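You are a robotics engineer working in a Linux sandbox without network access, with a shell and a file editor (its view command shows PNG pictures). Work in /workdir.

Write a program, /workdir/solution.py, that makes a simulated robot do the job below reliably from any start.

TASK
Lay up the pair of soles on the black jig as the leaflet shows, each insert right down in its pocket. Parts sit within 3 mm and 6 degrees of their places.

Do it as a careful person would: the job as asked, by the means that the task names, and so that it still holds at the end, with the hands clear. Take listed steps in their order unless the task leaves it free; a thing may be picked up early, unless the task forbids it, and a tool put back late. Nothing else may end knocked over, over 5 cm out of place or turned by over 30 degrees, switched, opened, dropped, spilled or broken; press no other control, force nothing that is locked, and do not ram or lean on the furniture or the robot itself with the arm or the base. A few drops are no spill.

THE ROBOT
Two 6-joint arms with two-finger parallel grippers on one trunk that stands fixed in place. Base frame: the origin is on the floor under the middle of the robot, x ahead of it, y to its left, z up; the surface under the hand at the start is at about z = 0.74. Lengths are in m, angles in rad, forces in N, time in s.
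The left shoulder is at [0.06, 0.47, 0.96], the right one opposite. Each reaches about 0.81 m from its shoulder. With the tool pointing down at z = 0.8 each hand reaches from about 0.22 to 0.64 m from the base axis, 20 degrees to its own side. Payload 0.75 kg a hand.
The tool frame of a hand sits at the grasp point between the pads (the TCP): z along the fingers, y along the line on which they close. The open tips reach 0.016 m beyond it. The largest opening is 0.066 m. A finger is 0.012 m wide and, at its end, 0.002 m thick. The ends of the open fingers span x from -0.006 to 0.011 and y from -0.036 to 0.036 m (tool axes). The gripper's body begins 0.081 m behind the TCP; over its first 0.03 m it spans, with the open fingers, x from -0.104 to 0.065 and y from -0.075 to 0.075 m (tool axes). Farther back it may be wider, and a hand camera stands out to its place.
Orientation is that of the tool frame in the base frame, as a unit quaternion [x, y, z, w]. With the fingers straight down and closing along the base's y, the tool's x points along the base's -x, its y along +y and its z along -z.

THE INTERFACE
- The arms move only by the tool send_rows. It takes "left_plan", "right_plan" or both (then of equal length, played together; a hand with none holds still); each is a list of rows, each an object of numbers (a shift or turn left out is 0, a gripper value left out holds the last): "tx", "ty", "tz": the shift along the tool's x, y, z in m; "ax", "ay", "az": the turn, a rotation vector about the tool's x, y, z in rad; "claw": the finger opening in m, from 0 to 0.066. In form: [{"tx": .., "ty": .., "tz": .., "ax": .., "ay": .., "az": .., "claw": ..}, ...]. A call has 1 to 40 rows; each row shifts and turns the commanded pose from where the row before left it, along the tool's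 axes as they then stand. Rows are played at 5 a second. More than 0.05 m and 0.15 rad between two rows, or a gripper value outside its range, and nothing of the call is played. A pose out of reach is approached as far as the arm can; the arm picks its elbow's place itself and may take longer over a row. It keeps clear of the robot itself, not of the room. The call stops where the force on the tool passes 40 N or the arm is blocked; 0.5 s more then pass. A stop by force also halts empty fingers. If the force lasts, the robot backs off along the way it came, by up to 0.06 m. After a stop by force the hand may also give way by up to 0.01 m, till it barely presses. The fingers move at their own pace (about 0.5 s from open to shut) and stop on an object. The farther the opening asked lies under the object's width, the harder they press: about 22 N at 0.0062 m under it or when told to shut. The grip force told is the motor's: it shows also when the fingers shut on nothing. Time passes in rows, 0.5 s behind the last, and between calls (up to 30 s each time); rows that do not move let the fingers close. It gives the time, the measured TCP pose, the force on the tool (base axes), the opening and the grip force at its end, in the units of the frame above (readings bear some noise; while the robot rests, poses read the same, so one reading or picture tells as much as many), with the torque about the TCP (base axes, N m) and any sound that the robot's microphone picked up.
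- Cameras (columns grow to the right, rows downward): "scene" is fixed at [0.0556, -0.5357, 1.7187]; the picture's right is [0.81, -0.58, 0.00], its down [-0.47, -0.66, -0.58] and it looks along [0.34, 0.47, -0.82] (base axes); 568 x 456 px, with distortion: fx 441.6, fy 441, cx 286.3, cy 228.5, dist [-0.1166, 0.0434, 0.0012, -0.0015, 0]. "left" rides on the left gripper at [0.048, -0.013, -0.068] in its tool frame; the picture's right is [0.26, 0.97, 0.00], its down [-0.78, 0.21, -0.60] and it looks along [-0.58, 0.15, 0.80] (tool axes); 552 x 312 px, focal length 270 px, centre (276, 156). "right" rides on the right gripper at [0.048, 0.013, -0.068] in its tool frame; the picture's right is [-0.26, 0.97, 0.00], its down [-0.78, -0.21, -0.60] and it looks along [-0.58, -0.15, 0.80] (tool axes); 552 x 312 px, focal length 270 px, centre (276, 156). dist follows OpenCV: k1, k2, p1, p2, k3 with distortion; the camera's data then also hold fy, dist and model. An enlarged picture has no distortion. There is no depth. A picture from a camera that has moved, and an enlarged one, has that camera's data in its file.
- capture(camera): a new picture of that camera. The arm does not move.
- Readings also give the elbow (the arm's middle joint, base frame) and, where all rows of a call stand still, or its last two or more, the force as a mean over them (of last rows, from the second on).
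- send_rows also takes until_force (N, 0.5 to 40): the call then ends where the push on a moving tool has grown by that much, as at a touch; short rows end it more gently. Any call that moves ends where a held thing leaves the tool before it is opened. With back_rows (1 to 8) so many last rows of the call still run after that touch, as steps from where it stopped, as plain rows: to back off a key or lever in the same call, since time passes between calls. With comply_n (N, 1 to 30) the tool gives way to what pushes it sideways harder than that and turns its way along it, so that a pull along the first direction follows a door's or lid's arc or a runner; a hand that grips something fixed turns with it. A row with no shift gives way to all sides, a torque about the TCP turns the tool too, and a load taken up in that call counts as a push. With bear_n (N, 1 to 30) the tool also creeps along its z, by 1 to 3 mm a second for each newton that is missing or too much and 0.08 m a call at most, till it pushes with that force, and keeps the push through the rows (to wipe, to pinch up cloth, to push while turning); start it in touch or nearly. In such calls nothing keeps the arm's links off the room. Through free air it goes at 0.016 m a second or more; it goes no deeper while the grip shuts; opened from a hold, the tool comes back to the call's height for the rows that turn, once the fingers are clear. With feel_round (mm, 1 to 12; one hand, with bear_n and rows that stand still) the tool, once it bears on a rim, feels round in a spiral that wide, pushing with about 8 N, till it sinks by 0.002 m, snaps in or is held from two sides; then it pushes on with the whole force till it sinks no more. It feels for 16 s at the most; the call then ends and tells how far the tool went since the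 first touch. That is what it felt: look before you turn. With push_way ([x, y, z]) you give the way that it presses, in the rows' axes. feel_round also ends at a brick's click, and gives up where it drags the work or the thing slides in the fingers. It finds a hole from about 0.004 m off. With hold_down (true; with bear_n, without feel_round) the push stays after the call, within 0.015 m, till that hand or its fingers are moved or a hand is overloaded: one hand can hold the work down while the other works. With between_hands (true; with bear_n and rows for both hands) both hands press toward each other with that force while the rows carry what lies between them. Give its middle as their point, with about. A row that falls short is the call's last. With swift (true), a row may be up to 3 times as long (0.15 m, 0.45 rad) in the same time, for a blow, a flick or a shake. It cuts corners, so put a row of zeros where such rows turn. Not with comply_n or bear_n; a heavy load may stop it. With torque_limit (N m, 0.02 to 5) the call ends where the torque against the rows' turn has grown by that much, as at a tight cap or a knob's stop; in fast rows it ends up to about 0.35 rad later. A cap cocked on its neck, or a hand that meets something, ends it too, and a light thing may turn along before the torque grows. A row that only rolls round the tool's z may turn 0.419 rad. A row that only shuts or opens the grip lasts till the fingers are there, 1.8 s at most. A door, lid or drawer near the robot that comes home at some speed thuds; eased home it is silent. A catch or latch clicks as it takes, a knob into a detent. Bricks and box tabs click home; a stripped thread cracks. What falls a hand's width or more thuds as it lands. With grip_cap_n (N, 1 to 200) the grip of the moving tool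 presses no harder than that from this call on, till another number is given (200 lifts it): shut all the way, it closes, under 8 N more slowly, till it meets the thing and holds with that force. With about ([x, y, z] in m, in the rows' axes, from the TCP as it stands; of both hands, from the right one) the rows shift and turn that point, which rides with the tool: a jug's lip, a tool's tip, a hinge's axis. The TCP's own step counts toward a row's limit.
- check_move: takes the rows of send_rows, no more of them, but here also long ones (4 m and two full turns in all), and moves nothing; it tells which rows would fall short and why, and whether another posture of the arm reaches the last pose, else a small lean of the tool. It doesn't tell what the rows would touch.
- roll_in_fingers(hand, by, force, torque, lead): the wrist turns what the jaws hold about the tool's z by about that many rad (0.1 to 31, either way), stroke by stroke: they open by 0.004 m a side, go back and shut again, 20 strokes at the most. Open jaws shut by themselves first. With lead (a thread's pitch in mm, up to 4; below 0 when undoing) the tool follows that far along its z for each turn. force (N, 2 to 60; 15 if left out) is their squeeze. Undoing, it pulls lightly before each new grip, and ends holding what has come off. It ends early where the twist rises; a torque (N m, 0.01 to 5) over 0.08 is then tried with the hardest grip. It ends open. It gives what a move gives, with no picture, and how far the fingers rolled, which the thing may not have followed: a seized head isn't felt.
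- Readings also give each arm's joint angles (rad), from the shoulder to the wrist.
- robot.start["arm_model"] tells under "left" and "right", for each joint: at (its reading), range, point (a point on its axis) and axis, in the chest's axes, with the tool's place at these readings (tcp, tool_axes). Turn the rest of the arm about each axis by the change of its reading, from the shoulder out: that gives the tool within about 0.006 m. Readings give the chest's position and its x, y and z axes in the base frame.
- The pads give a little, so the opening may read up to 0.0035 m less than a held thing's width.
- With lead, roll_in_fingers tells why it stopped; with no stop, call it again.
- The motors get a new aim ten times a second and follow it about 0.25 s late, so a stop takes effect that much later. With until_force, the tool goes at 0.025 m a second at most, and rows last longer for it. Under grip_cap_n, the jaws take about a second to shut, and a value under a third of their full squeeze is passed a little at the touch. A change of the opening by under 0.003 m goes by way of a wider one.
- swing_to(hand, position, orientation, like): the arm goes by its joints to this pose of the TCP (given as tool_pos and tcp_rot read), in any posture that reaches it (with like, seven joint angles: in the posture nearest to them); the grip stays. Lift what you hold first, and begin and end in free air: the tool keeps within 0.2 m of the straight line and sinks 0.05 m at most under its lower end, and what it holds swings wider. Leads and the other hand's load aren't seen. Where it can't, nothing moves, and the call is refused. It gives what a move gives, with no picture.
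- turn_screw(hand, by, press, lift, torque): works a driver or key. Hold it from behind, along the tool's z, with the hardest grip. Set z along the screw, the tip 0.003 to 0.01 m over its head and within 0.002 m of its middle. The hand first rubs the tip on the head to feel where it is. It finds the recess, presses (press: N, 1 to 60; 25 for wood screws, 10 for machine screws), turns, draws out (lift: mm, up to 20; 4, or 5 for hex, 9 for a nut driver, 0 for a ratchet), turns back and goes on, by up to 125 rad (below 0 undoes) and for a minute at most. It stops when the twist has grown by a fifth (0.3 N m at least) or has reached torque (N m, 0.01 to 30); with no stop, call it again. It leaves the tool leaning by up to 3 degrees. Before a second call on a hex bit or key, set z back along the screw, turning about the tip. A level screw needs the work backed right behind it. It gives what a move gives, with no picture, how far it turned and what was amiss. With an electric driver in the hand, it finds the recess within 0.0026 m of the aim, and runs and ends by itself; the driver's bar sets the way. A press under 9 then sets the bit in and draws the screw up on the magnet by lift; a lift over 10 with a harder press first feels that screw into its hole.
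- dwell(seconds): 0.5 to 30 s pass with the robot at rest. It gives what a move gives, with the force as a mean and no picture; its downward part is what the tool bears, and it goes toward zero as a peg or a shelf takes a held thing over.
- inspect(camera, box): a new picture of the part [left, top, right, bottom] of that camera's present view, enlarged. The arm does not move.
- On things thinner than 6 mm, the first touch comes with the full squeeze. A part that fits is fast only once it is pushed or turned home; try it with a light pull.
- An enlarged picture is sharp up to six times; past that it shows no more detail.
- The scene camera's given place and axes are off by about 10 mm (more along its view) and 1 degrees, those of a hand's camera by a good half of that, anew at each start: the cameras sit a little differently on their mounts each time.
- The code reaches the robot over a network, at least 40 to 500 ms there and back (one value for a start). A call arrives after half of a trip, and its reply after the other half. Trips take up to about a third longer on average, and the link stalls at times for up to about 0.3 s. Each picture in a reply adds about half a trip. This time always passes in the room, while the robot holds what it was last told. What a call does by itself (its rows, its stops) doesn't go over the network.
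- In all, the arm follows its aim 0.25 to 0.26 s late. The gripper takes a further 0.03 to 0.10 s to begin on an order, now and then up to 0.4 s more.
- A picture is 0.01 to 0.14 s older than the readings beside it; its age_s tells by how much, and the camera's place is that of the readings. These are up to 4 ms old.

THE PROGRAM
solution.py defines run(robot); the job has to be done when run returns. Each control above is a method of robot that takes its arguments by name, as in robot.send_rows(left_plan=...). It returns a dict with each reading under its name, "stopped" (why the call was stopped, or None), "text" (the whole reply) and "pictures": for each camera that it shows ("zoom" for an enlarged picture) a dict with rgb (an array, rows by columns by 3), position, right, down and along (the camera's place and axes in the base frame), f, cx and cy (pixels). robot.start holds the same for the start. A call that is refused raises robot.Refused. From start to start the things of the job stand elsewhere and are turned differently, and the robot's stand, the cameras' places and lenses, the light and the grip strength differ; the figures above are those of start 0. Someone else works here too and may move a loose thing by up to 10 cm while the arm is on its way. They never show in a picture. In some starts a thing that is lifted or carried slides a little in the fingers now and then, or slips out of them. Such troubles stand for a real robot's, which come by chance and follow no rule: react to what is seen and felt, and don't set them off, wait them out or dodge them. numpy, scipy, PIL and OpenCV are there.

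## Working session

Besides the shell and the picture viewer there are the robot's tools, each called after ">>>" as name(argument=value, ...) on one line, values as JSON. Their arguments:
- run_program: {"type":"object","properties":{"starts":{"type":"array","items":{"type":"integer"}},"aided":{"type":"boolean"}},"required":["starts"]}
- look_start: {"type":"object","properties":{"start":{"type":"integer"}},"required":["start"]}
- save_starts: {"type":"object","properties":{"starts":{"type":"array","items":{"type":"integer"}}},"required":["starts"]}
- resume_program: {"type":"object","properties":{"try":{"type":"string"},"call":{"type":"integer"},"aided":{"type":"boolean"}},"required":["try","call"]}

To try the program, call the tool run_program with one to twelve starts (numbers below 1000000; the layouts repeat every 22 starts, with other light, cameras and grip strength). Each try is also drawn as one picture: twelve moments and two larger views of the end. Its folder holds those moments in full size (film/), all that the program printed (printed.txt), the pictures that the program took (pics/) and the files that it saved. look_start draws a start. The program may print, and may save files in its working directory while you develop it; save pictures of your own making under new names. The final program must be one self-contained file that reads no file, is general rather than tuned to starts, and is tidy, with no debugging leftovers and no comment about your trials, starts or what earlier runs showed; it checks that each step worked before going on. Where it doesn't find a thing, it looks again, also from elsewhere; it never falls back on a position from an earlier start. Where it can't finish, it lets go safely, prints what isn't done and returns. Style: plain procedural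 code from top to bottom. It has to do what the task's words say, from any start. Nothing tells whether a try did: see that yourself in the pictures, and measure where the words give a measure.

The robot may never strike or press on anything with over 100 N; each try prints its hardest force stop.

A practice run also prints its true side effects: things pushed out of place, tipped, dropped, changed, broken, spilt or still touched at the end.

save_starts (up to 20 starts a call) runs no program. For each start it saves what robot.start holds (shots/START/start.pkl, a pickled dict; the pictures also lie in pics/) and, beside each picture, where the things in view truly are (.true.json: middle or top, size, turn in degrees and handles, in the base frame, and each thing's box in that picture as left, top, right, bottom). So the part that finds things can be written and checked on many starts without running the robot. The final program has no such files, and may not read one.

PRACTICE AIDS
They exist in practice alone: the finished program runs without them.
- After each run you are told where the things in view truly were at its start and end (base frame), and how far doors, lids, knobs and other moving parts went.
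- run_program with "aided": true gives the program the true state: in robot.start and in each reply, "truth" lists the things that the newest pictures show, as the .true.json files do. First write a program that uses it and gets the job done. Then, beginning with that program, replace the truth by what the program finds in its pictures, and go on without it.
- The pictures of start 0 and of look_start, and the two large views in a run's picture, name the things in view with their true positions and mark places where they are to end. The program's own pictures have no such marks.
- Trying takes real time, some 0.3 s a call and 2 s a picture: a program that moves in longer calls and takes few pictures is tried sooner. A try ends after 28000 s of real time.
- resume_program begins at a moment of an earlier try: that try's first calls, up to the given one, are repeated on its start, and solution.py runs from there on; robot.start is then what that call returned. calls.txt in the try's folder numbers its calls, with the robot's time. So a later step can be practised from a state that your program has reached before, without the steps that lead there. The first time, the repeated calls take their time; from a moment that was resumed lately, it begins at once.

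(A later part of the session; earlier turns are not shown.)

```bash
cd /workdir && cat src/e_world.py src/f_plan.py
```

```text
# ---------------------------------------------------------------- where the parts are

CELL = 2 * MM
JIG_TOP = TABLE + JIG_SIZE[2]
# The robot's platform ends at FRONT and is so high; tall things stand behind BACK.
FRONT, PLATFORM, BACK = 0.2, 0.835, 0.68
WORK_AREA = (0.23, 0.74, -0.58, 0.52)
# An insert's colour as a share of the table's, and how far its brightness and hue may stray.
INSERT_SHADES = {"cushion": ((0.35, 0.97, 0.56), 0.4, 0.45),
                 "shank": ((0.53, 0.57, 0.66), 0.19, 0.14),
                 "pad": ((1.15, 0.7, 0.33), 0.3, 0.35)}


def looks_of(name):
    return [SHAPES[name]] + [SHANK_ON_DARK] * (name == "shank")


def tilt_of(matrix):
    return np.arccos(np.clip(matrix[..., 2, 2], -1, 1))


def locate(name, expected, spread, pictures, reaches=(14, 10, 6, 4, 2.5, 2)):
    """The best fit of a part near an expected pose."""
    fits = [track(thing, expected, spread, pictures, reaches) for thing in looks_of(name)]
    return max(fits, key=lambda fit: fit["fit"])


def note_table_colour(hand, pictures):
    pixels = np.vstack([image[valid] for image, valid in
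                        (top_view(picture, BENCH, TABLE, 2 * CELL) for picture in pictures)])
    brightness = pixels.mean(axis=1)
    arms[hand]["table"] = np.median(pixels[brightness > 0.7 * np.percentile(brightness, 80)], axis=0)


def shades(pictures, box, height):
    """The pictures merged on a level plane, as logarithms of colour over the table's colour."""
    layers = []
    for picture in pictures:
        image, valid = top_view(picture, box, height, CELL)
        shade = np.log((image + 1) / arms[picture["hand"]]["table"])
        layers.append(np.where(valid[..., None], np.float32(shade), np.float32(9)))
    layers = np.sort(layers, axis=0)
    count = np.sum(layers < 9, axis=0, keepdims=True)
    middle = [np.take_along_axis(layers, np.maximum(count - k, 0) // 2, axis=0)[0] for k in (0, 1)]
    return np.mean(middle, axis=0), count[0, ..., 0] > 0


def insert_candidates(name, pictures, box, base):
    """(Score, pose) of the patches that have an insert's colour and outline."""
    colour, brightness_spread, hue_spread = INSERT_SHADES[name]
    long, wide, radius, height = INSERTS[name]
    shade, seen = shades(pictures, box, base + height)
    off = shade - np.log(colour)
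    like = np.exp(-0.5 * (off.mean(axis=2) / brightness_spread) ** 2
                  - 0.5 * (np.ptp(off, axis=2) / hue_spread) ** 2)
    like[~seen] = 0.5
    yaws, scores = np.arange(0, 2 * np.pi / SHAPES[name]["turns"], np.pi / 20), []
    grid = CELL * np.moveaxis(np.mgrid[-22:23, -22:23], 0, -1)
    for yaw in yaws:
        local = grid @ spin(2, yaw)[:2, :2]
        beyond = np.abs(local) - (long / 2 - radius, wide / 2 - radius)
        out = length(np.maximum(beyond, 0)) - radius
        around = (out > 2 * MM) & (out < 7 * MM)
        ends = around & (beyond[..., 0] > beyond[..., 1])
        inside, *outside = (cv2.filter2D(like, -1, mask / mask.sum()) for mask in (
            out < -2 * MM, around, ends & (local[..., 0] > 0), ends & (local[..., 0] < 0)))
        scores.append(inside - 0.5 * (outside[0] + np.max(outside, axis=0)))
    best, best_yaw = np.max(scores, axis=0), yaws[np.argmax(scores, axis=0)]
    return [(best[i, j], pose((box[0] + i * CELL, box[2] + j * CELL, base), (0, 0, best_yaw[i, j])))
            for i, j in np.argwhere((best == ndimage.maximum_filter(best, 19)) & (best > 0.15))]


def search(name, pictures, box, base):
    """(Score, pose) of whatever looks like such a part lying at this height in a box."""
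    thing, found = SHAPES[name], []
    if name in INSERTS:
        return insert_candidates(name, pictures, box, base)
    for score, guess in candidates(thing, pictures, box, base, 2 * CELL, 3):
        fits = [track(thing, guess, LYING, [picture], (5, 4, 3, 2)) for picture in pictures]
        fit = max(fits, key=lambda each: each["fit"] * min(1, each["seen"] / 0.5))
        found.append((score * fit["fit"], fit["pose"]))
    return found


def jig_box():
    x, y = world["jig"][:2, 3]
    return x - 0.17, x + 0.17, y - 0.16, y + 0.16


def on_jig(place, margin=0):
    return np.all(np.abs(between(world["jig"], place)[:2]) < JIG_SIZE[:2] / 2 + margin)


def cells(points):
    index = np.int32((points[..., :2] - BENCH[::2]) / CELL)
    return tuple(np.moveaxis(np.clip(index, 0, np.subtract(world["ground"].shape, 1)), -1, 0))


def filling(thing):
    """Points all over the top of a thing."""
    rim = np.c_[thing["outline"], thing["height"]]
    rim = interpolate.interp1d(range(len(rim) + 1), np.vstack([rim, rim[:1]]), axis=0)(
        np.arange(0, len(rim), 1 / 8))
    count = int(np.abs(rim[:, 1]).max() / MM)
    return np.linspace(rim * (1, 0, 1), rim, count).reshape(-1, 3)


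def lying_parts():
    return [part for part in world["parts"] if part["pose"] is not None]


def map_ground(pictures):
    """Note how high the bench is without the parts, taking what isn't bare table as raised."""
    shade, seen = shades(pictures, BENCH, TABLE)
    world["ground"] = ground = np.full(seen.shape, TABLE + 0.011)
    parts = np.zeros(seen.shape, bool)
    for part in lying_parts():
        parts[cells(apply(part["pose"], filling(SHAPES[part["name"]])))] = True
    bare = seen & (np.ptp(shade, axis=2) < 0.13) & (shade.mean(axis=2) > -0.35)
    bare = ndimage.binary_opening(bare, np.ones((5, 5))) | ndimage.binary_dilation(parts, None, 6)
    bare = ndimage.binary_closing(bare, np.ones((5, 5)))
    x = BENCH[0] + CELL * np.indices(seen.shape)[0]
    ground[bare] = TABLE
    ground[~bare & seen & (x > BACK)] = TABLE + 0.2
    ground[x < FRONT] = PLATFORM
    ground[cells(apply(world["jig"], filling(SHAPES["jig"])))] = JIG_TOP
    pin = rounded_outline(0, 0, 0, margin=5 * MM)
    for side in FEET.values():
        for middle in (RIGHT_PINS - (0, NEST_SPACING / 2)) * (1, side):
            points = np.c_[middle + np.vstack([pin, pin / 2, pin / 9]), np.zeros(3 * len(pin))]
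            ground[cells(apply(world["jig"], points))] = JIG_TOP + PIN_HEIGHT


def relief(without):
    """The heights of the bench with all the parts but one."""
    heights = world["ground"].copy()
    for part in lying_parts():
        if part is not without:
            points = apply(part["pose"], filling(SHAPES[part["name"]]))
            np.maximum.at(heights, cells(points), points[:, 2])
    return heights


def covers_point(part, point, margin=0):
    """Whether a point lies over or under a part."""
    local = apply(inverse(part["pose"]), np.array([point]))[0, :2] / MM
    outline = np.float32(SHAPES[part["name"]]["outline"] / MM)
    return cv2.pointPolygonTest(outline, tuple(local), True) > -margin / MM


def likeliest(part, pictures, box):
    """The best place for a part that these pictures show, other parts and false finds apart."""
    name, ranked = part["name"], [(0.3, None)]
    found = [each for each in search(name, pictures, box, TABLE) if not on_jig(each[1])]
    found += [each for each in search(name, pictures, jig_box(), JIG_TOP) if on_jig(each[1])]
    for score, place in found:
        point = place[:3, 3]
        for other in lying_parts():
            if other is not part and other["name"] == name and covers_point(other, point, 4 * MM):
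                score = 0
            elif other["name"].endswith("sole") and other is not part and covers_point(other, point):
                score -= 0.2
        score -= 0.4 * sum(length(point[:2] - ghost[:2]) < 0.012 for ghost in part["ghosts"])
        ranked.append((score, place))
    score, place = max(ranked, key=lambda each: each[0])
    note("likeliest", name, sorted([round(float(r[0]), 2) for r in ranked])[::-1][:4], place is not None and place[:3, 3])
    return place


# ---------------------------------------------------------------- getting about

CRUISE = TABLE + 0.07
FINGERTIP = np.array((0.002, 0, 0.0155))
# Outer corners of the hand camera and of the gripper's body, in the tool frame.
HOUSING = MM * np.array([(x, y, z) for x, half, z in (
    (67, 30, -55), (30, 75, -81), (-30, 75, -81), (-70, 25, -90), (-100, 25, -94), (-110, 25, -115))
    for y in (-half, 0, half)])


def hand_points(width):
    corners = finger_corners(width)
    tips = [corners[:, 0] + share * (corners[:, 1] - corners[:, 0])
            for share in (0, 0.07, 0.15, 0.27, 0.45, 0.7, 1)]
    return np.vstack([np.reshape(tips, (-1, 3)), corners[:, 2:].reshape(-1, 3), HOUSING])


def body_points(hand):
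    """Points of the hand and of what it holds."""
    points, load = hand_points(OPEN), arms[hand]["load"]
    if load is None:
        return points
    outline = SHAPES[load["name"]]["outline"][::4]
    return np.vstack([points, apply(inverse(load["grip"]), np.c_[outline, np.zeros(len(outline))])])


def nearest_joints(hand, tool, near):
    """Allowed joints that come closest to a pose without a full turn of the wrist."""
    slack = np.array((0.08, 0.08, 0.3, 0.08, 0.08, 0.08))
    return np.clip(near + wrapped(joints_for(hand, tool) - near), LOWEST - slack, HIGHEST + slack)


def slopes(hand, joints):
    """How the tool shifts and turns with each joint."""
    frames = links(hand, joints)
    axes = np.stack([frames[i][..., :3, axis] for i, axis in enumerate((2, 1, 1, 0, 1, 0))], -1)
    levers = np.stack([(frames[-1] - frame)[..., :3, 3] for frame in frames[:-1]], -1)
    return np.cross(axes, levers, axis=-2), axes


def route(hand, start, goal):
    """Joint waypoints above all that lies about, clear of the leaflet, with a load kept level."""
    share = np.linspace(0, 1, 17)[:, None]
    path = straight = start + share * (goal - start)
    first, last = tool_pose(hand, np.array([start, goal]))
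    places = first[:3, 3] + share * (last - first)[:3, 3]
    body, load = body_points(hand), arms[hand]["load"]
    back = np.maximum(np.maximum(apply(first, body)[:, 0].max() - 0.15 * share[:, 0], BACK),
                      apply(last, body)[:, 0].max() - 0.15 * (1 - share[:, 0]))
    for turn in range(14):
        tools = tool_pose(hand, path)
        points = apply(tools, body)
        if turn > 2:
            floor = np.where(points[..., 0] < FRONT + 0.02, PLATFORM + 0.035, CRUISE)
            places[:, 2] += 0.7 * np.maximum(floor - points[..., 2], 0).max(axis=1)
            places[:, 0] -= 0.7 * np.maximum(points[..., 0].max(axis=1) - back, 0)
        shifts, turns = slopes(hand, path)
        rows, misses = [shifts / 0.01, np.tile(np.eye(6) / 0.4, (len(path), 1, 1))], [
            (places - tools[:, :3, 3]) / 0.01, (straight - path) / 0.4]
        if load:
            up = tools[:, :3, :3] @ load["grip"][2, :3]
            rows.append(turns[:, :2] / 0.15)
            misses.append(np.cross(up, (0, 0, 1))[:, :2] / 0.15)
        step = np.linalg.pinv(np.hstack(rows)) @ np.hstack(misses)[..., None]
        bend = path - straight + np.clip(0.7 * step[..., 0], -0.2, 0.2)
        bend[[0, -1]] = 0
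        bend[:, 3:] = ndimage.gaussian_filter1d(bend[:, 3:], 0.8, axis=0, mode="nearest")
        path = np.clip(straight + bend, np.minimum(LOWEST, straight), np.maximum(HIGHEST, straight))
    return [*path[1:-1], goal]


def column(hand, joints):
    """Joint waypoints from a posture straight up to the height for travel."""
    tool = tool_pose(hand, joints)
    rise = CRUISE - apply(tool, body_points(hand))[:, 2].min()
    return [nearest_joints(hand, raised(tool, height), joints)
            for height in np.linspace(0, max(rise, 0), 4)]


def travel(hand, tool, claw=None):
    """Go up, over and down to a pose. Tells whether the hand got there."""
    arm, goal = arms[hand], joints_for(hand, tool)
    if not allowed(goal, -0.08):
        note("not allowed", hand, goal)
        return False
    up, down = column(hand, arm["aim"]), column(hand, goal)[::-1]
    legs = [(up, 0.5), (route(hand, up[-1], down[0]), 0.8 if arm["load"] else 1), (down, 0.4)]
    return move(hand, legs, rest=2, claw=claw)


def glide(hand, shift, turn=(0, 0, 0), pace=0.2, **options):
    """Shift and turn the tool's aim a little, in the bench's axes."""
    aim = tool_pose(hand, arms[hand]["aim"])
    aim = pose(aim[:3, 3] + shift, turn) @ pose(-aim[:3, 3]) @ aim
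    return move(hand, [([nearest_joints(hand, aim, arms[hand]["aim"])], pace)], rest=2, **options)


def flick(hand, shift):
    """Shift the fingertips a little by the wrist, which friction holds back least."""
    arm, used, step = arms[hand], [1, 3, 4, 5], np.zeros(6)
    shifts, turns = slopes(hand, arm["joints"])
    step[used] = np.linalg.lstsq(np.vstack([shifts, turns[2]])[:, used], (*shift, 0), rcond=0.01)[0]
    return move(hand, [([arm["aim"] + step], 0.1)], rest=1)


def way_to(hand, tool):
    return tool[:3, 3] - tool_pose(hand)[:3, 3]


def on_slope(hand, tool, height):
    """A pose on a slanting way down to another, along which every joint turns one way only.

    Friction then holds the joints back by the same amount all along."""
    joints = joints_for(hand, tool)
    out, side, up = spin(2, joints[0])[:3, :3].T
    rolls = [joints_for(hand, pose(5 * MM * way) @ tool)[3] - joints[3] for way in (up, side)]
    slant = 0.36 * np.sin(joints[2] / 2) * out + np.copysign(0.3, np.prod(rolls)) * side
    return pose(height * up + max(height - 5.5 * MM, 0) * slant) @ tool


def poise(hand, tool, **options):
    """Go to the upper part of the slope down to a pose."""
    first, second = (nearest_joints(hand, on_slope(hand, tool, height), arms[hand]["aim"])
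                     for height in (0.055, 0.026))
    return move(hand, [([first], 0.5), ([second], 0.2)], rest=2, **options)


def home_in(hand, tool):
    """Come down the slope to just over a pose, making up for the lag on the way."""
    turn = Rotation.from_matrix(tool[:3, :3] @ tool_pose(hand)[:3, :3].T).as_rotvec()
    for step, goal in enumerate(MM * np.array((14, 7, 2, 2, 2))):
        height = -way_to(hand, tool)[2]
        if step > 2 and height < 4.5 * MM:
            break
        goal = max(goal, height / 2 - 2 * MM)
        if not glide(hand, way_to(hand, on_slope(hand, tool, goal)), turn * (step == 0)):
            return False
    return True


def rise(hand, height, **options):
    """Lift the hand; the shoulder goes first, since friction holds it back the longest."""
    ahead = np.array((0, -0.012, 0, 0, 0, 0))
    path = [nearest_joints(hand, raised(tool_pose(hand), up), arms[hand]["joints"]) + ahead
            for up in (4 * MM, height / 2, height)]
    return move(hand, [(path[:1], 0.2), (path[1:], 0.4)], rest=2, **options)


# ---------------------------------------------------------------- choosing grips

LEANS = (-0.15, 0.1, 0.3, 0.42, 0.52, 0.61, 0.7)
# How high above a part's underside the fingertips take it.
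TIP_HEIGHT = {"outsole": 4 * MM, "midsole": 10 * MM, "cushion": 5.5 * MM,
              "shank": 2.3 * MM, "pad": 4 * MM}


def kind_of(name):
    return name.split()[-1]


def grips_of(name):
    """All grips on a part: the hand, the tool's pose in the part's frame, the width, a cost."""
    kind = kind_of(name)
    if kind == "cushion":
        holds = [((0, 0), 0, 0)]
    elif kind == "shank":
        holds = [((x * MM, 0), 0, abs(x) / 10) for x in (0, -7, 7, -15, 15)]
        holds.append(((0, 0), np.pi / 2, 3))
    elif kind == "pad":
        holds = [((0, 0), np.radians(angle), cost) for angle, cost in (
            (0, 0), (90, 0), (28, 0.6), (152, 0.6), (45, 1), (135, 1), (60, 1.2), (120, 1.2))]
    else:
        side = FEET[name.split()[0]]
        holds = [((-31.8 * MM, -7.8 * MM * side), turn - 0.037 * side, 0) for turn in (0, np.pi)]
    grips = []
    for (middle, heading, cost), lean, hand in itertools.product(holds, LEANS, HANDS):
        tool = pointing(heading, lean, True)
        tool[:3, 3] = (*middle, TIP_HEIGHT[kind] + 3.5 * MM * abs(lean)) - tool[:3, :3] @ FINGERTIP
        outline = (SHAPES[name]["outline"] - middle) @ spin(2, heading)[:2, :2]
        width = np.ptp(outline[np.abs(outline[:, 0]) < 5 * MM, 1])
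        grips.append({"hand": hand, "tool": tool, "width": width, "hold": (hand, middle, heading),
                      "cost": cost + 2.5 * (lean - 0.42) ** 2 + 3 * max(lean - 0.55, 0)})
    return grips


def opening(grip):
    return min(grip["width"] + 10 * MM, OPEN)


def alike(name, places):
    """All the poses in which a part looks as it does in these."""
    turns = SHAPES[name]["turns"]
    return places[..., None, :, :] @ spin(2, np.arange(turns) * 2 * np.pi / turns)


def grip_costs(grip, places, heights):
    """How awkward a grip is on a part in these poses; infinite where it can't be had."""
    hand, tools = grip["hand"], places.reshape(-1, 4, 4) @ grip["tool"]
    joints = joints_for(hand, np.array([tools, raised(tools, 0.07)]), exact=False)
    room = np.minimum(joints - LOWEST, HIGHEST - joints).min(axis=0)
    costs = np.sum(np.maximum(1 - room / (0.1, 0.1, 0.3, 0.2, 0.3, 0.15), 0) ** 2, axis=1) * 3
    costs[room.min(axis=1) < 0] = np.inf
    if heights is not None:
        possible = np.isfinite(costs)
        points = apply(tools[possible], hand_points(opening(grip)))
        margins = np.where(np.arange(points.shape[1]) < 56, 0.5 * MM, 6 * MM)
        overlap = (heights[cells(points)] + margins - points[..., 2]).max(axis=1, initial=0)
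        costs[possible] += np.minimum(overlap, 0.012) / MM * 1.5
    return costs.reshape(places.shape[:-2])


def free_spots(name, heights, jig_too):
    """Poses in which a part can be laid down clear of everything."""
    thing, small = SHAPES[name], name in INSERTS
    yaws = np.arange(0, 2 * np.pi / thing["turns"] - 0.01, np.pi / 12)
    outline = thing["outline"][::2]
    margin = 25 * MM if small else 7 * MM
    grown = outline + margin * normals(outline)
    points = np.vstack([np.c_[grown * share, 0 * grown[:, 0]] for share in (1, 0.8, 0.6, 0.4, 0.15)])
    spots = []
    for level, box, step in [(TABLE, (0.29, 0.63, -0.5, 0.45), 0.03)] + [
            (JIG_TOP, jig_box(), 0.02 if small else 0.01)] * jig_too:
        bearing = np.abs(heights - level) < MM
        clear = ndimage.binary_erosion(heights < level + MM, iterations=2)
        for x, y in itertools.product(np.arange(*box[:2], step), np.arange(*box[2:], step)):
            if bearing[cells(np.array((x, y)))]:
                places = pose((x, y, level)) @ spin(2, yaws)
                under = cells(apply(places, points))
                spots.extend(places[clear[under].all(axis=1) & (bearing[under].mean(axis=1) > 0.85)])
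    return np.reshape(spots, (-1, 4, 4))


def plan(part, target, set_aside=False):
    """The next carry toward a target: grip, where it takes the part and where it leaves it.

    Where no grip serves at both ends, the part is laid down on the way and taken anew."""
    name, grips = part["name"], grips_of(part["name"])
    heights = relief(part)
    wider = ndimage.maximum_filter(heights, 3)
    starts, ends = alike(name, part["pose"]), alike(name, target)
    taking = np.array([grip_costs(grip, starts, wider) for grip in grips])
    for failed, start in part["failed"]:
        same = [(grip["hold"] == failed["hold"]) * (1 + np.allclose(grip["tool"], failed["tool"]))
                for grip in grips]
        taking += np.outer(same, length(between(start, starts)[:, 3:]) < 0.5)
    leaving = np.array([grip_costs(grip, ends, None) + grip["cost"] for grip in grips])
    leaving[[grip["width"] > 0.058 for grip in grips]] = np.inf
    to_go = leaving.min(axis=1)
    totals = taking.min(axis=1) + to_go + (np.inf if set_aside else 0)
    best = totals.argmin()
    end = ends[leaving[best].argmin()], True
    if totals[best] > 4:
        places = free_spots(name, heights, jig_too=not set_aside)
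        spots = alike(name, places)
        at_spots = np.array([grip_costs(grip, spots, wider) + grip["cost"] / 2 for grip in grips])
        there = at_spots.min(axis=2)
        detour = 4 + 3 * (length(places[:, :2, 3] - part["pose"][:2, 3])
                          + length(places[:, :2, 3] - target[:2, 3]))
        for _ in range(2):
            by_spot = there + (there + to_go[:, None]).min(axis=0) + detour
            to_go = np.minimum(to_go, by_spot.min(axis=1, initial=np.inf))
        by_spot += taking.min(axis=1)[:, None]
        if by_spot.min(initial=np.inf) < totals[best]:
            best, spot = np.unravel_index(by_spot.argmin(), by_spot.shape)
            totals[best], end = by_spot.min(), (spots[spot, at_spots[best, spot].argmin()], False)
    note("plan", name, grips[best]["hand"], f"cost {totals[best]:.1f} take {taking[best].min():.1f} lean {np.arccos(-grips[best]['tool'][2, 2]):.2f}", end[1], end[0][:3, 3], round(yaw_of(end[0]), 2))
    if np.isfinite(totals[best]):
        return grips[best], starts[taking[best].argmin()], *end
```

```bash
cd /workdir && cat src/g_handle.py src/h_run.py src/dev_log.py
```

```text
# ---------------------------------------------------------------- looking at parts

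def leeway(name, shift, height, tilt, turn):
    """How far a part's pose may be from the expected one. Only so much of it can be seen."""
    if name not in INSERTS:
        return np.array((shift, shift, height, tilt / 2, tilt, turn, FIXED))
    return np.array((shift, shift, height, FIXED, tilt if name == "shank" else FIXED,
                     FIXED if name == "cushion" else turn, 0.5 * MM))


def look_at(name, expected, pictures):
    """Where a part lies, seen from close by, or None."""
    fit = locate(name, expected, leeway(name, 0.02, 0.008, 0.15, 0.3), pictures,
                 (20, 14, 10, 6, 4, 2.5, 2))
    note("  look", name, len(pictures), f"fit {fit['fit']:.2f} seen {fit['seen']:.2f} wider {fit['wider']*1000:.2f}", between(expected, fit["pose"]) * 1000, f"z {fit['pose'][2,3]:.4f}")
    return fit["pose"] if fit["fit"] > 0.6 and fit["seen"] > 0.25 * len(pictures) else None


def use(hand):
    """Get the other hand out of the way."""
    if world.get("busy", hand) != hand:
        park(world["busy"])
    world["busy"] = hand


def views_of(point, hand, distance, spread):
    """Pictures of a place from either side of it."""
    use(hand)
    pictures, way = [], point[:2] - arms[hand]["shoulder"][:2]
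    turns = np.array([pointing(np.arctan2(way[1], way[0]) + turn, lean, True)
                      for turn in (0, -0.3, 0.3) for lean in (0.45, 0.55, 0.3, 0.7, 0.1)])
    for side in (-spread, spread):
        tools = pose((*(side * way[::-1] * (-1, 1) / length(way)), 0)) @ viewpoint(
            hand, point, distance, turns)
        tools = tools[allowed(joints_for(hand, tools), 0.05)]
        if len(tools) and travel(hand, tools[0], OPEN):
            pictures.append(photo(hand))
    return pictures


def nearer_hand(point):
    return HANDS[int(point[1] < 0)]


def find(part):
    """Look for a part round where it was last, and then all over the bench."""
    world["tag"] = "find"
    if part["last seen"] is not None:
        x, y = np.clip(part["last seen"][:2], (0.3, -0.5), (0.64, 0.45))
        pictures = views_of(np.array((x, y, TABLE)), nearer_hand((x, y)), 0.3, 0.05)
        if pictures:
            box = max(x - 0.16, WORK_AREA[0]), x + 0.16, y - 0.2, y + 0.2
            part["pose"] = likeliest(part, pictures, box)
    for shift in (0.03, -0.03):
        if part["pose"] is None:
            pictures = []
            for hand in HANDS:
                use(hand)
                pictures += survey(hand, shift)
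            part["pose"] = likeliest(part, pictures, WORK_AREA)
    return part["pose"] is not None


def lose(part, point):
    part.update({"pose": None, "last seen": point, "failed": []})


# ---------------------------------------------------------------- taking and laying parts

# How far over its seat a part's underside first meets the pins or the rim of its recess.
ENTRY = {"outsole": 10 * MM, "midsole": 13 * MM, "cushion": 11.2 * MM,
         "shank": 6.4 * MM, "pad": 8.6 * MM}
# How high the pins' foot or the rim lies over the seat where the fingers come down.
LEDGE = {"outsole": 0, "midsole": 10.6 * MM, "cushion": 10.6 * MM,
         "shank": 5.2 * MM, "pad": 7.9 * MM}
SETTLED = np.array((0.001, 0.001, FIXED, FIXED, FIXED, 0.005, FIXED))
PROUD = 1.4 * MM
DOWN = np.array((0, 0, -1))


def aside(hand, tool, distance, height):
    """A pose higher up and shifted across the fingers, toward the hand's shoulder."""
    across = tool[:2, 1] / length(tool[:2, 1])
    side = np.sign(across @ (arms[hand]["shoulder"] - tool[:3, 3])[:2])
    return pose((*(distance * side * across), height)) @ tool


def tips_height(tool, width):
    return apply(tool, finger_corners(width)[:, 0])[..., 2].min()


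def holds(hand):
    return abs(arms[hand]["width"] - arms[hand]["load"]["width"] + 1.5 * MM) < 5 * MM


def held_pose(hand, joints=None):
    return tool_pose(hand, joints) @ inverse(arms[hand]["load"]["grip"])


def let_go(hand, height=0.03):
    """Open the fingers a little and draw the hand up."""
    send(hand, [{"claw": min(arms[hand]["width"] + 7 * MM, OPEN)}, {"tx": 0.0}])
    arms[hand]["load"] = None
    rise(hand, height)


def dropped(part, hand):
    """Whether the part has left the fingers; it is then lost."""
    if holds(hand):
        return False
    note("  DROPPED", arms[hand]["width"])
    lose(part, held_pose(hand)[:3, 3])
    let_go(hand)
    return True


def take(part, grip, place):
    """Look at a part, grip it and lift it. Tells whether the hand holds it."""
    name, hand, arm = part["name"], grip["hand"], arms[grip["hand"]]
    use(hand)
    part["failed"].append((grip, place))
    if not travel(hand, aside(hand, place @ grip["tool"], 0.04, 0.085), OPEN):
        return False
    world["tag"] = "take far"
    pictures = [photo(hand)]
    seen = look_at(name, place, pictures)
    if seen is not None:
        entry = SHAPES[name]["height"].mean() - TIP_HEIGHT[kind_of(name)] + 1 * MM
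        poise(hand, raised(pose((*(seen - place)[:2, 3], 0)) @ place @ grip["tool"], entry))
        world["tag"] = "take near"
        pictures.append(photo(hand))
        seen = look_at(name, seen, pictures)
    if seen is None:
        part["ghosts"].append(place[:3, 3])
        lose(part, place[:3, 3])
        return False
    part["pose"] = seen = flat(seen, seen[2, 3]) if tilt_of(seen) < 0.06 else seen
    moved = between(place, seen)
    if length(moved[:3]) > 0.012 or length(moved[3:]) > 0.15:
        note("  moved", moved * 1000)
        part["failed"].pop()
        return False

    tool = seen @ grip["tool"]
    tips = apply(tool, finger_corners(opening(grip))[:, 0]).reshape(-1, 3)
    tool = raised(tool, np.clip(np.max(relief(part)[cells(tips)] - tips[:, 2]), 0, entry - 2 * MM))
    send(hand, [{"claw": float(opening(grip))}])
    if home_in(hand, raised(tool, entry)):
        for _ in range(3):
            if way_to(hand, tool)[2] < -0.8 * MM:
                glide(hand, DOWN * -way_to(hand, tool)[2])
    miss = way_to(hand, tool)
    if length(miss[:2]) > 3.5 * MM or miss[2] < -2 * MM:
        note("  blocked", miss * 1000)
        rise(hand, 0.04)
        return False
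    send(hand, [{"claw": 0.0}, {"tx": 0.0}])
    arm["load"] = {"name": name, "grip": inverse(seen) @ tool_pose(hand), "width": grip["width"]}
    note("  gripped", -miss * 1000, -way_to(hand, tool) * 1000, f"width {arm['width']*1000:.1f} of {grip['width']*1000:.1f}")
    if holds(hand):
        rise(hand, 0.03)
    if not holds(hand):
        note("  NOT HELD", arm["width"])
        let_go(hand)
        return False
    part["failed"] = []
    return True


def weigh_grip(hand):
    """Take a picture and measure in it how the part sits in the fingers."""
    picture, load = photo(hand), arms[hand]["load"]
    expected = held_pose(hand)
    fit = locate(load["name"], expected, leeway(load["name"], 0.005, 0.001, 0.06, 0.1), [picture],
                 (20, 14, 10, 6, 4, 2.5, 2))
    note("  held", f"fit {fit['fit']:.2f} seen {fit['seen']:.2f} wider {fit['wider']*1000:.2f}", between(expected, fit["pose"]) * 1000)
    if fit["fit"] > 0.5:
        load["grip"] = inverse(fit["pose"]) @ tool_pose(hand)
    return dict(picture, covers=[(SHAPES[load["name"]], held_pose(hand))])


def lay_down(part, hand, spot):
    """Carry the part to a free spot and leave it there. Tells whether it got there."""
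    load = arms[hand]["load"]
    travel(hand, raised(spot, 0.045) @ load["grip"])
    if dropped(part, hand):
        return False
    world["tag"] = "lay"
    weigh_grip(hand)
    if poise(hand, raised(spot, 2 * MM) @ load["grip"]):
        home_in(hand, raised(spot, 2 * MM) @ load["grip"])
    for _ in range(2):
        height = held_pose(hand)[2, 3] - spot[2, 3]
        if height > 1 * MM and holds(hand):
            glide(hand, DOWN * (min(height, 6 * MM) + 1 * MM))
    if dropped(part, hand):
        return False
    note("  laid", between(spot, held_pose(hand)) * 1000)
    part["pose"] = flat(held_pose(hand), spot[2, 3])
    let_go(hand)
    return True


def base_of(name, foot):
    """What a part is laid on, and the part's pose on that."""
    kind, side = kind_of(name), FEET[foot]
    if kind == "outsole":
        jig = {"name": "jig", "pose": world["jig"]}
        return jig, pose((0, -side * NEST_SPACING / 2, JIG_SIZE[2]))
    if kind == "midsole":
        return world["laid"]["outsole", foot], pose((0, 0, OUTSOLE_FLOOR))
    return world["laid"]["midsole", foot], pose(POCKETS[kind] * (1, side, 1))


def seat_of(name, foot, pictures=()):
    """Where a part belongs. Pictures of what lies under it make that more exact."""
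    base, offset = base_of(name, foot)
    if pictures:
        thing = SHAPES[base["name"]]
        if name in INSERTS:
            thing = midsole_shape(foot, [kind for kind in POCKETS if (kind, foot) not in world["laid"]])
        fit = track(thing, base["pose"], SETTLED, pictures, (8, 5, 3, 2))
        note("  seat", f"fit {fit['fit']:.2f} seen {fit['seen']:.2f}", between(base["pose"] @ offset, fit["pose"] @ offset) * 1000)
        if fit["fit"] > 0.6:
            base["pose"] = fit["pose"]
    return base["pose"] @ offset


def nearest_alike(name, place, near):
    """Of the poses in which a part looks as it does in this one, the nearest to another."""
    if name == "cushion":
        return place @ spin(2, yaw_of(inverse(place) @ near))
    options = alike(name, place)
    return options[length(between(near, options)[:, 3:]).argmin()]


def insert(part, hand, foot, seat):
    """Carry the part over its seat, line it up by sight, lower it in and let go."""
    name, kind, load = part["name"], kind_of(part["name"]), arms[hand]["load"]
    world["tag"] = "insert"
    travel(hand, aside(hand, seat @ load["grip"], 0.04 if name in INSERTS else 0.08, 0.07))
    if dropped(part, hand):
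        return False
    pictures = [weigh_grip(hand)]
    for tolerance in MM * np.array((0.7, 0.8, 0.9, 1.1, 1.4, np.inf)):
        poise(hand, raised(seat, ENTRY[kind]) @ load["grip"])
        if dropped(part, hand):
            return False
        pictures = [pictures[0], weigh_grip(hand)]
        seat = spoil(name, foot, nearest_alike(name, seat_of(name, foot, pictures), seat))
        home_in(hand, raised(seat, ENTRY[kind]) @ load["grip"])
        note("  over", between(seat, held_pose(hand)) * 1000)
        if length(between(seat, held_pose(hand))[:2]) < tolerance:
            break
        rise(hand, 0.02)
    depth = max(LEDGE[kind] - tips_height(load["grip"], arms[hand]["width"]), 0)
    for longest in (0.025, 0.004):
        height = held_pose(hand)[2, 3] - seat[2, 3] - depth
        if height > 1 * MM and holds(hand):
            glide(hand, DOWN * min(height + 1 * MM, longest), pace=0.1)
            note("  in", between(seat, held_pose(hand)) * 1000, f"depth {depth*1000:.1f}")
    if dropped(part, hand):
        return False
    part["pose"] = nearest_alike(name, seat_of(name, foot), seat)
    let_go(hand)
    return True


# ---------------------------------------------------------------- seating parts

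def pressing_point(name, foot):
    """Where on a part's top the fingertips press it down."""
    if name in INSERTS:
        return np.array((0, 0, INSERTS[name][3]))
    if kind_of(name) == "outsole":
        return np.array((-0.032, -0.008 * FEET[foot], OUTSOLE_FLOOR))
    return np.array((-0.032, 0.008 * FEET[foot], midsole_top(-0.032)))


def press(hand, tool, point, drag=None):
    """Press on a point with the shut fingertips, and drag it if a way is given.

    Tells how high over the point the fingertips came to rest."""
    tips = apply(tool, finger_corners(0)[:, 0]).reshape(-1, 3)
    tool = pose(point - tips[tips[:, 2] < tips[:, 2].min() + 1.5 * MM].mean(axis=0)) @ tool
    poise(hand, tool, claw=0)
    for height in (0.014, 0.007):
        glide(hand, way_to(hand, on_slope(hand, tool, height)))
    glide(hand, way_to(hand, raised(tool, -0.005)), pace=0.1)
    if way_to(hand, tool)[2] < -PROUD:
        glide(hand, DOWN * 0.003, pace=0.1)
    touch = tool_pose(hand)
    note("  pressed", -way_to(hand, tool) * 1000, world["reply"][hand + "_ft_force"])
    for _ in range(0 if drag is None else 7):
        flick(hand, 2.5 * MM * drag / length(drag) + 0.4 * MM * DOWN)
        note("    dragged", -way_to(hand, touch) * 1000, "of", drag * 1000, world["reply"][hand + "_ft_force"])
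        if -way_to(hand, touch) @ drag > drag @ drag or way_to(hand, touch)[2] > 2 * PROUD:
            break
    height = -way_to(hand, tool)[2]
    rise(hand, 0.03)
    return height


def overhang(name, foot, pictures):
    """How far an insert stands out over each point of its pocket's rim; not a number if unseen."""
    rim, layers = pocket_rim(name, foot, SHAPES[name]["colour"][0], hole=False), []
    outward = np.cross(rim["along"], (0, 0, 1))
    for picture in pictures:
        seat_of(name, foot, [picture])
        in_camera = inverse(camera_of(picture)) @ base_of(name, foot)[0]["pose"]
        points, pixels, across, _, found = match_edges(
            rim, in_camera, picture, clear_view(picture), 16)
        here, beyond = (project(picture, apply(in_camera, points + k * outward)) for k in (0, MM))
        out = MM * np.sum((pixels - here) * across, axis=1) / np.sum((beyond - here) * across, axis=1)
        layers.append(np.ma.masked_array(out, ~found))
    return np.ma.mean(np.ma.stack(layers), axis=0).filled(np.nan)


def settle(part, hand, foot):
    """Press a part home and look at it. Where it rides on a rim or a pin, drag it off that.

    Tells whether it sits in its place."""
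    name, tool = part["name"], tool_pose(hand)
    outline, middle = SHAPES[name]["outline"], pressing_point(name, foot)
    for attempt in range(6):
        seat, pictures = seat_of(name, foot), []
        proud = press(hand, tool, apply(seat, middle[None])[0])
        world["tag"] = "check"
        for side in (0.03, -0.03):
            goal = aside(hand, tool, side, 0.02 if name in INSERTS else 0.08)
            move(hand, [([nearest_joints(hand, goal, arms[hand]["aim"])], 0.6)], rest=2, claw=OPEN)
            pictures.append(photo(hand))
        if name in INSERTS:
            out = overhang(name, foot, pictures)
            near = np.mean(np.isfinite(out)) > 0.6
            out = ndimage.median_filter(np.nan_to_num(out, nan=-MM), 5, mode="wrap")
            seen, most, point = seat, 1 * MM, np.r_[0.65 * outline[out.argmax()], middle[2]]
        else:
            seen = look_at(name, seat, pictures)
            if seen is None:
                break
            rim = np.c_[outline, SHAPES[name]["height"]]
            off = apply(seen, rim) - apply(seat, rim)
            near, out, most, point = length(off[:, :2]).max() < 6 * MM, off[:, 2], 3.5 * MM, middle
        note("  CHECK", name, foot, f"near {near} out {out.max()*1000:.1f} at {outline[out.argmax()]*1000} mean {out.mean()*1000:.1f} proud {proud*1000:.1f}", truth_of(part))
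        if not near or proud < -2 * PROUD:
            break
        if proud < PROUD and out.max() < most:
            if name not in INSERTS:
                part["pose"] = track(SHAPES[name], seat, 2 * SETTLED, pictures, (8, 5, 3, 2))["pose"]
            return True
        way = seat[:3, :2] @ -normals(outline)[out.argmax()]
        press(hand, tool, apply(seat, point[None])[0] + (0, 0, max(proud, 0)),
              way * (np.clip(out.max(), 2 * MM, 4 * MM) + 1.5 * MM))
    part["pose"] = look_at(name, part["pose"], pictures)
    if part["pose"] is None:
        lose(part, seat[:3, 3])
    return False
# ---------------------------------------------------------------- the job

def get_ready():
    """Calibrate the arms and find the parts. Tells whether the jig was found."""
    overview, close_ups, sightings = [], [], []
    for hand in HANDS:
        park(hand)
    for hand in HANDS:
        use(hand)
        for shift in (0, 0.03, -0.03):
            world["tag"] = "survey"
            pictures = survey(hand, shift)
            world["tag"] = "jig"
            jig_pictures = calibrate(hand, pictures, sightings)
            if len(jig_pictures) > 5:
                break
        else:
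            return False
        sight_fingertips(hand, pictures)
        note_table_colour(hand, pictures)
        overview, close_ups = overview + pictures, close_ups + jig_pictures
    world["parts"] = [{"name": name, "pose": None, "last seen": None, "failed": [], "ghosts": []}
                      for name in list(SHAPES)[1:] + list(INSERTS)]
    for part in world["parts"]:
        part["pose"] = likeliest(part, overview + close_ups * (part["name"] == "shank"), WORK_AREA)
    map_ground(overview)
    return True


def carry(part, foot, set_aside=False):
    """Bring a part into its place on one foot, or only off the jig. Tells whether it is there."""
    for _ in range(12):
        if part["pose"] is None and not find(part):
            return False
        if set_aside and not on_jig(part["pose"], 0.01):
            return True
        target = raised(world["jig"], 0.03) if set_aside else seat_of(part["name"], foot)
        step = plan(part, target, set_aside)
        if step is None:
            part["ghosts"].append(part["pose"][:3, 3])
            lose(part, part["pose"][:3, 3])
            continue
        grip, start, end, last = step
        hand = grip["hand"]
        if not take(part, grip, start):
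            continue
        if not last:
            lay_down(part, hand, end)
        elif insert(part, hand, foot, end) and settle(part, hand, foot):
            return True
    return False


def lay_up():
    """Clear the jig and lay the parts in the leaflet's order, as far as that works."""
    for part in lying_parts():
        if not world["laid"] and on_jig(part["pose"], 0.01) and not carry(part, None, set_aside=True):
            return
    for kind, (foot, side) in itertools.product(TIP_HEIGHT, FEET.items()):
        if (kind, foot) in world["laid"]: continue
        checkpoint(foot + " " + kind)
        free = [part for part in world["parts"] if part["name"] in (kind, f"{foot} {kind}")
                and not any(part is other for other in world["laid"].values())]
        part = min(free, key=lambda each: 1 if each["pose"] is None else side * each["pose"][1, 3])
        if not carry(part, foot):
            return
        world["laid"][kind, foot] = part


def run(robot):
    robot = Spy(robot)
    try:
        if RESUME:
            restore(robot, RESUME)
        else:
            set_up_arms(robot)
            world["laid"] = {}
            if not get_ready(): return
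            checkpoint("ready")
        lay_up()
        for hand in HANDS:
            park(hand)
        for kind, foot in itertools.product(TIP_HEIGHT, FEET):
            if (kind, foot) not in world["laid"]:
                print(f"Not done: the {foot} {kind} is not in its place.")
    finally:
        dump()
import pickle as _pickle, time as _time
np.set_printoptions(precision=4, suppress=True, linewidth=200)
LOG = []
TRUTH = {}
_notes = open("notes.txt", "w")
def note(*a):
    print(round(world.get("time", 0), 1), *a, file=_notes, flush=True)
class Spy:
    def __init__(self, robot):
        self.robot, self.start, self.Refused, self.n = robot, robot.start, robot.Refused, 0
    def __getattr__(self, name):
        def call(**kw):
            r = getattr(self.robot, name)(**kw)
            self.n += 1
            if "time_s" in r: world["time"] = r["time_s"]; world["reply"] = r
            if "truth" in r: world["truth"] = r["truth"]
            if r.get("stopped") or "short" in r["text"]: note("CALL", self.n, name, r["stopped"], r["text"][:200].replace("\n", " "))
            return r
        return call
_photo = photo
def photo(hand):
    p = _photo(hand)
    p.update(n=world["robot"].n, tag=world.get("tag"), truth=world.get("truth"), load=arms[hand]["load"] and dict(arms[hand]["load"]), parts=[dict(q) for q in world.get("parts", [])])
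    LOG.append(p)
    return p
def dump(name="log.pkl"):
    _pickle.dump((LOG, arms, {k: v for k, v in world.items() if k != "robot"}), open(name, "wb"))


def checkpoint(label):
    note("CHECKPOINT", world["robot"].n, label)
    _pickle.dump((arms, {k: v for k, v in world.items() if k != "robot"}), open(f"state{world['robot'].n}.pkl", "wb"))
def restore(robot, path):
    a, w = _pickle.load(open(path, "rb")); arms.update(a); world.update(w); world["robot"] = robot
    robot.n = int(path.split("state")[-1][:-4])
def truth_of(part):
    names = {"cushion": "heel cushion", "shank": "arch shank", "pad": "forefoot pad"}
    name = names.get(part["name"]) or part["name"].replace(" ", "-foot ")
    T = [t for t in world.get("truth") or [] if t["name"] == name]
    if not T: return None
    t = min(T, key=lambda t: length(np.subtract(t["centre"][:2], part["pose"][:2, 3])))
    return {k: t.get(k) for k in ("centre", "yaw", "tilt", "foot_top_z")}


SPOIL = {}
def spoil(name, foot, seat):
    d = SPOIL.get((name.split()[-1], foot))
    return seat if d is None else pose(np.r_[d[:2], 0] * MM) @ seat @ spin(2, d[2])
```

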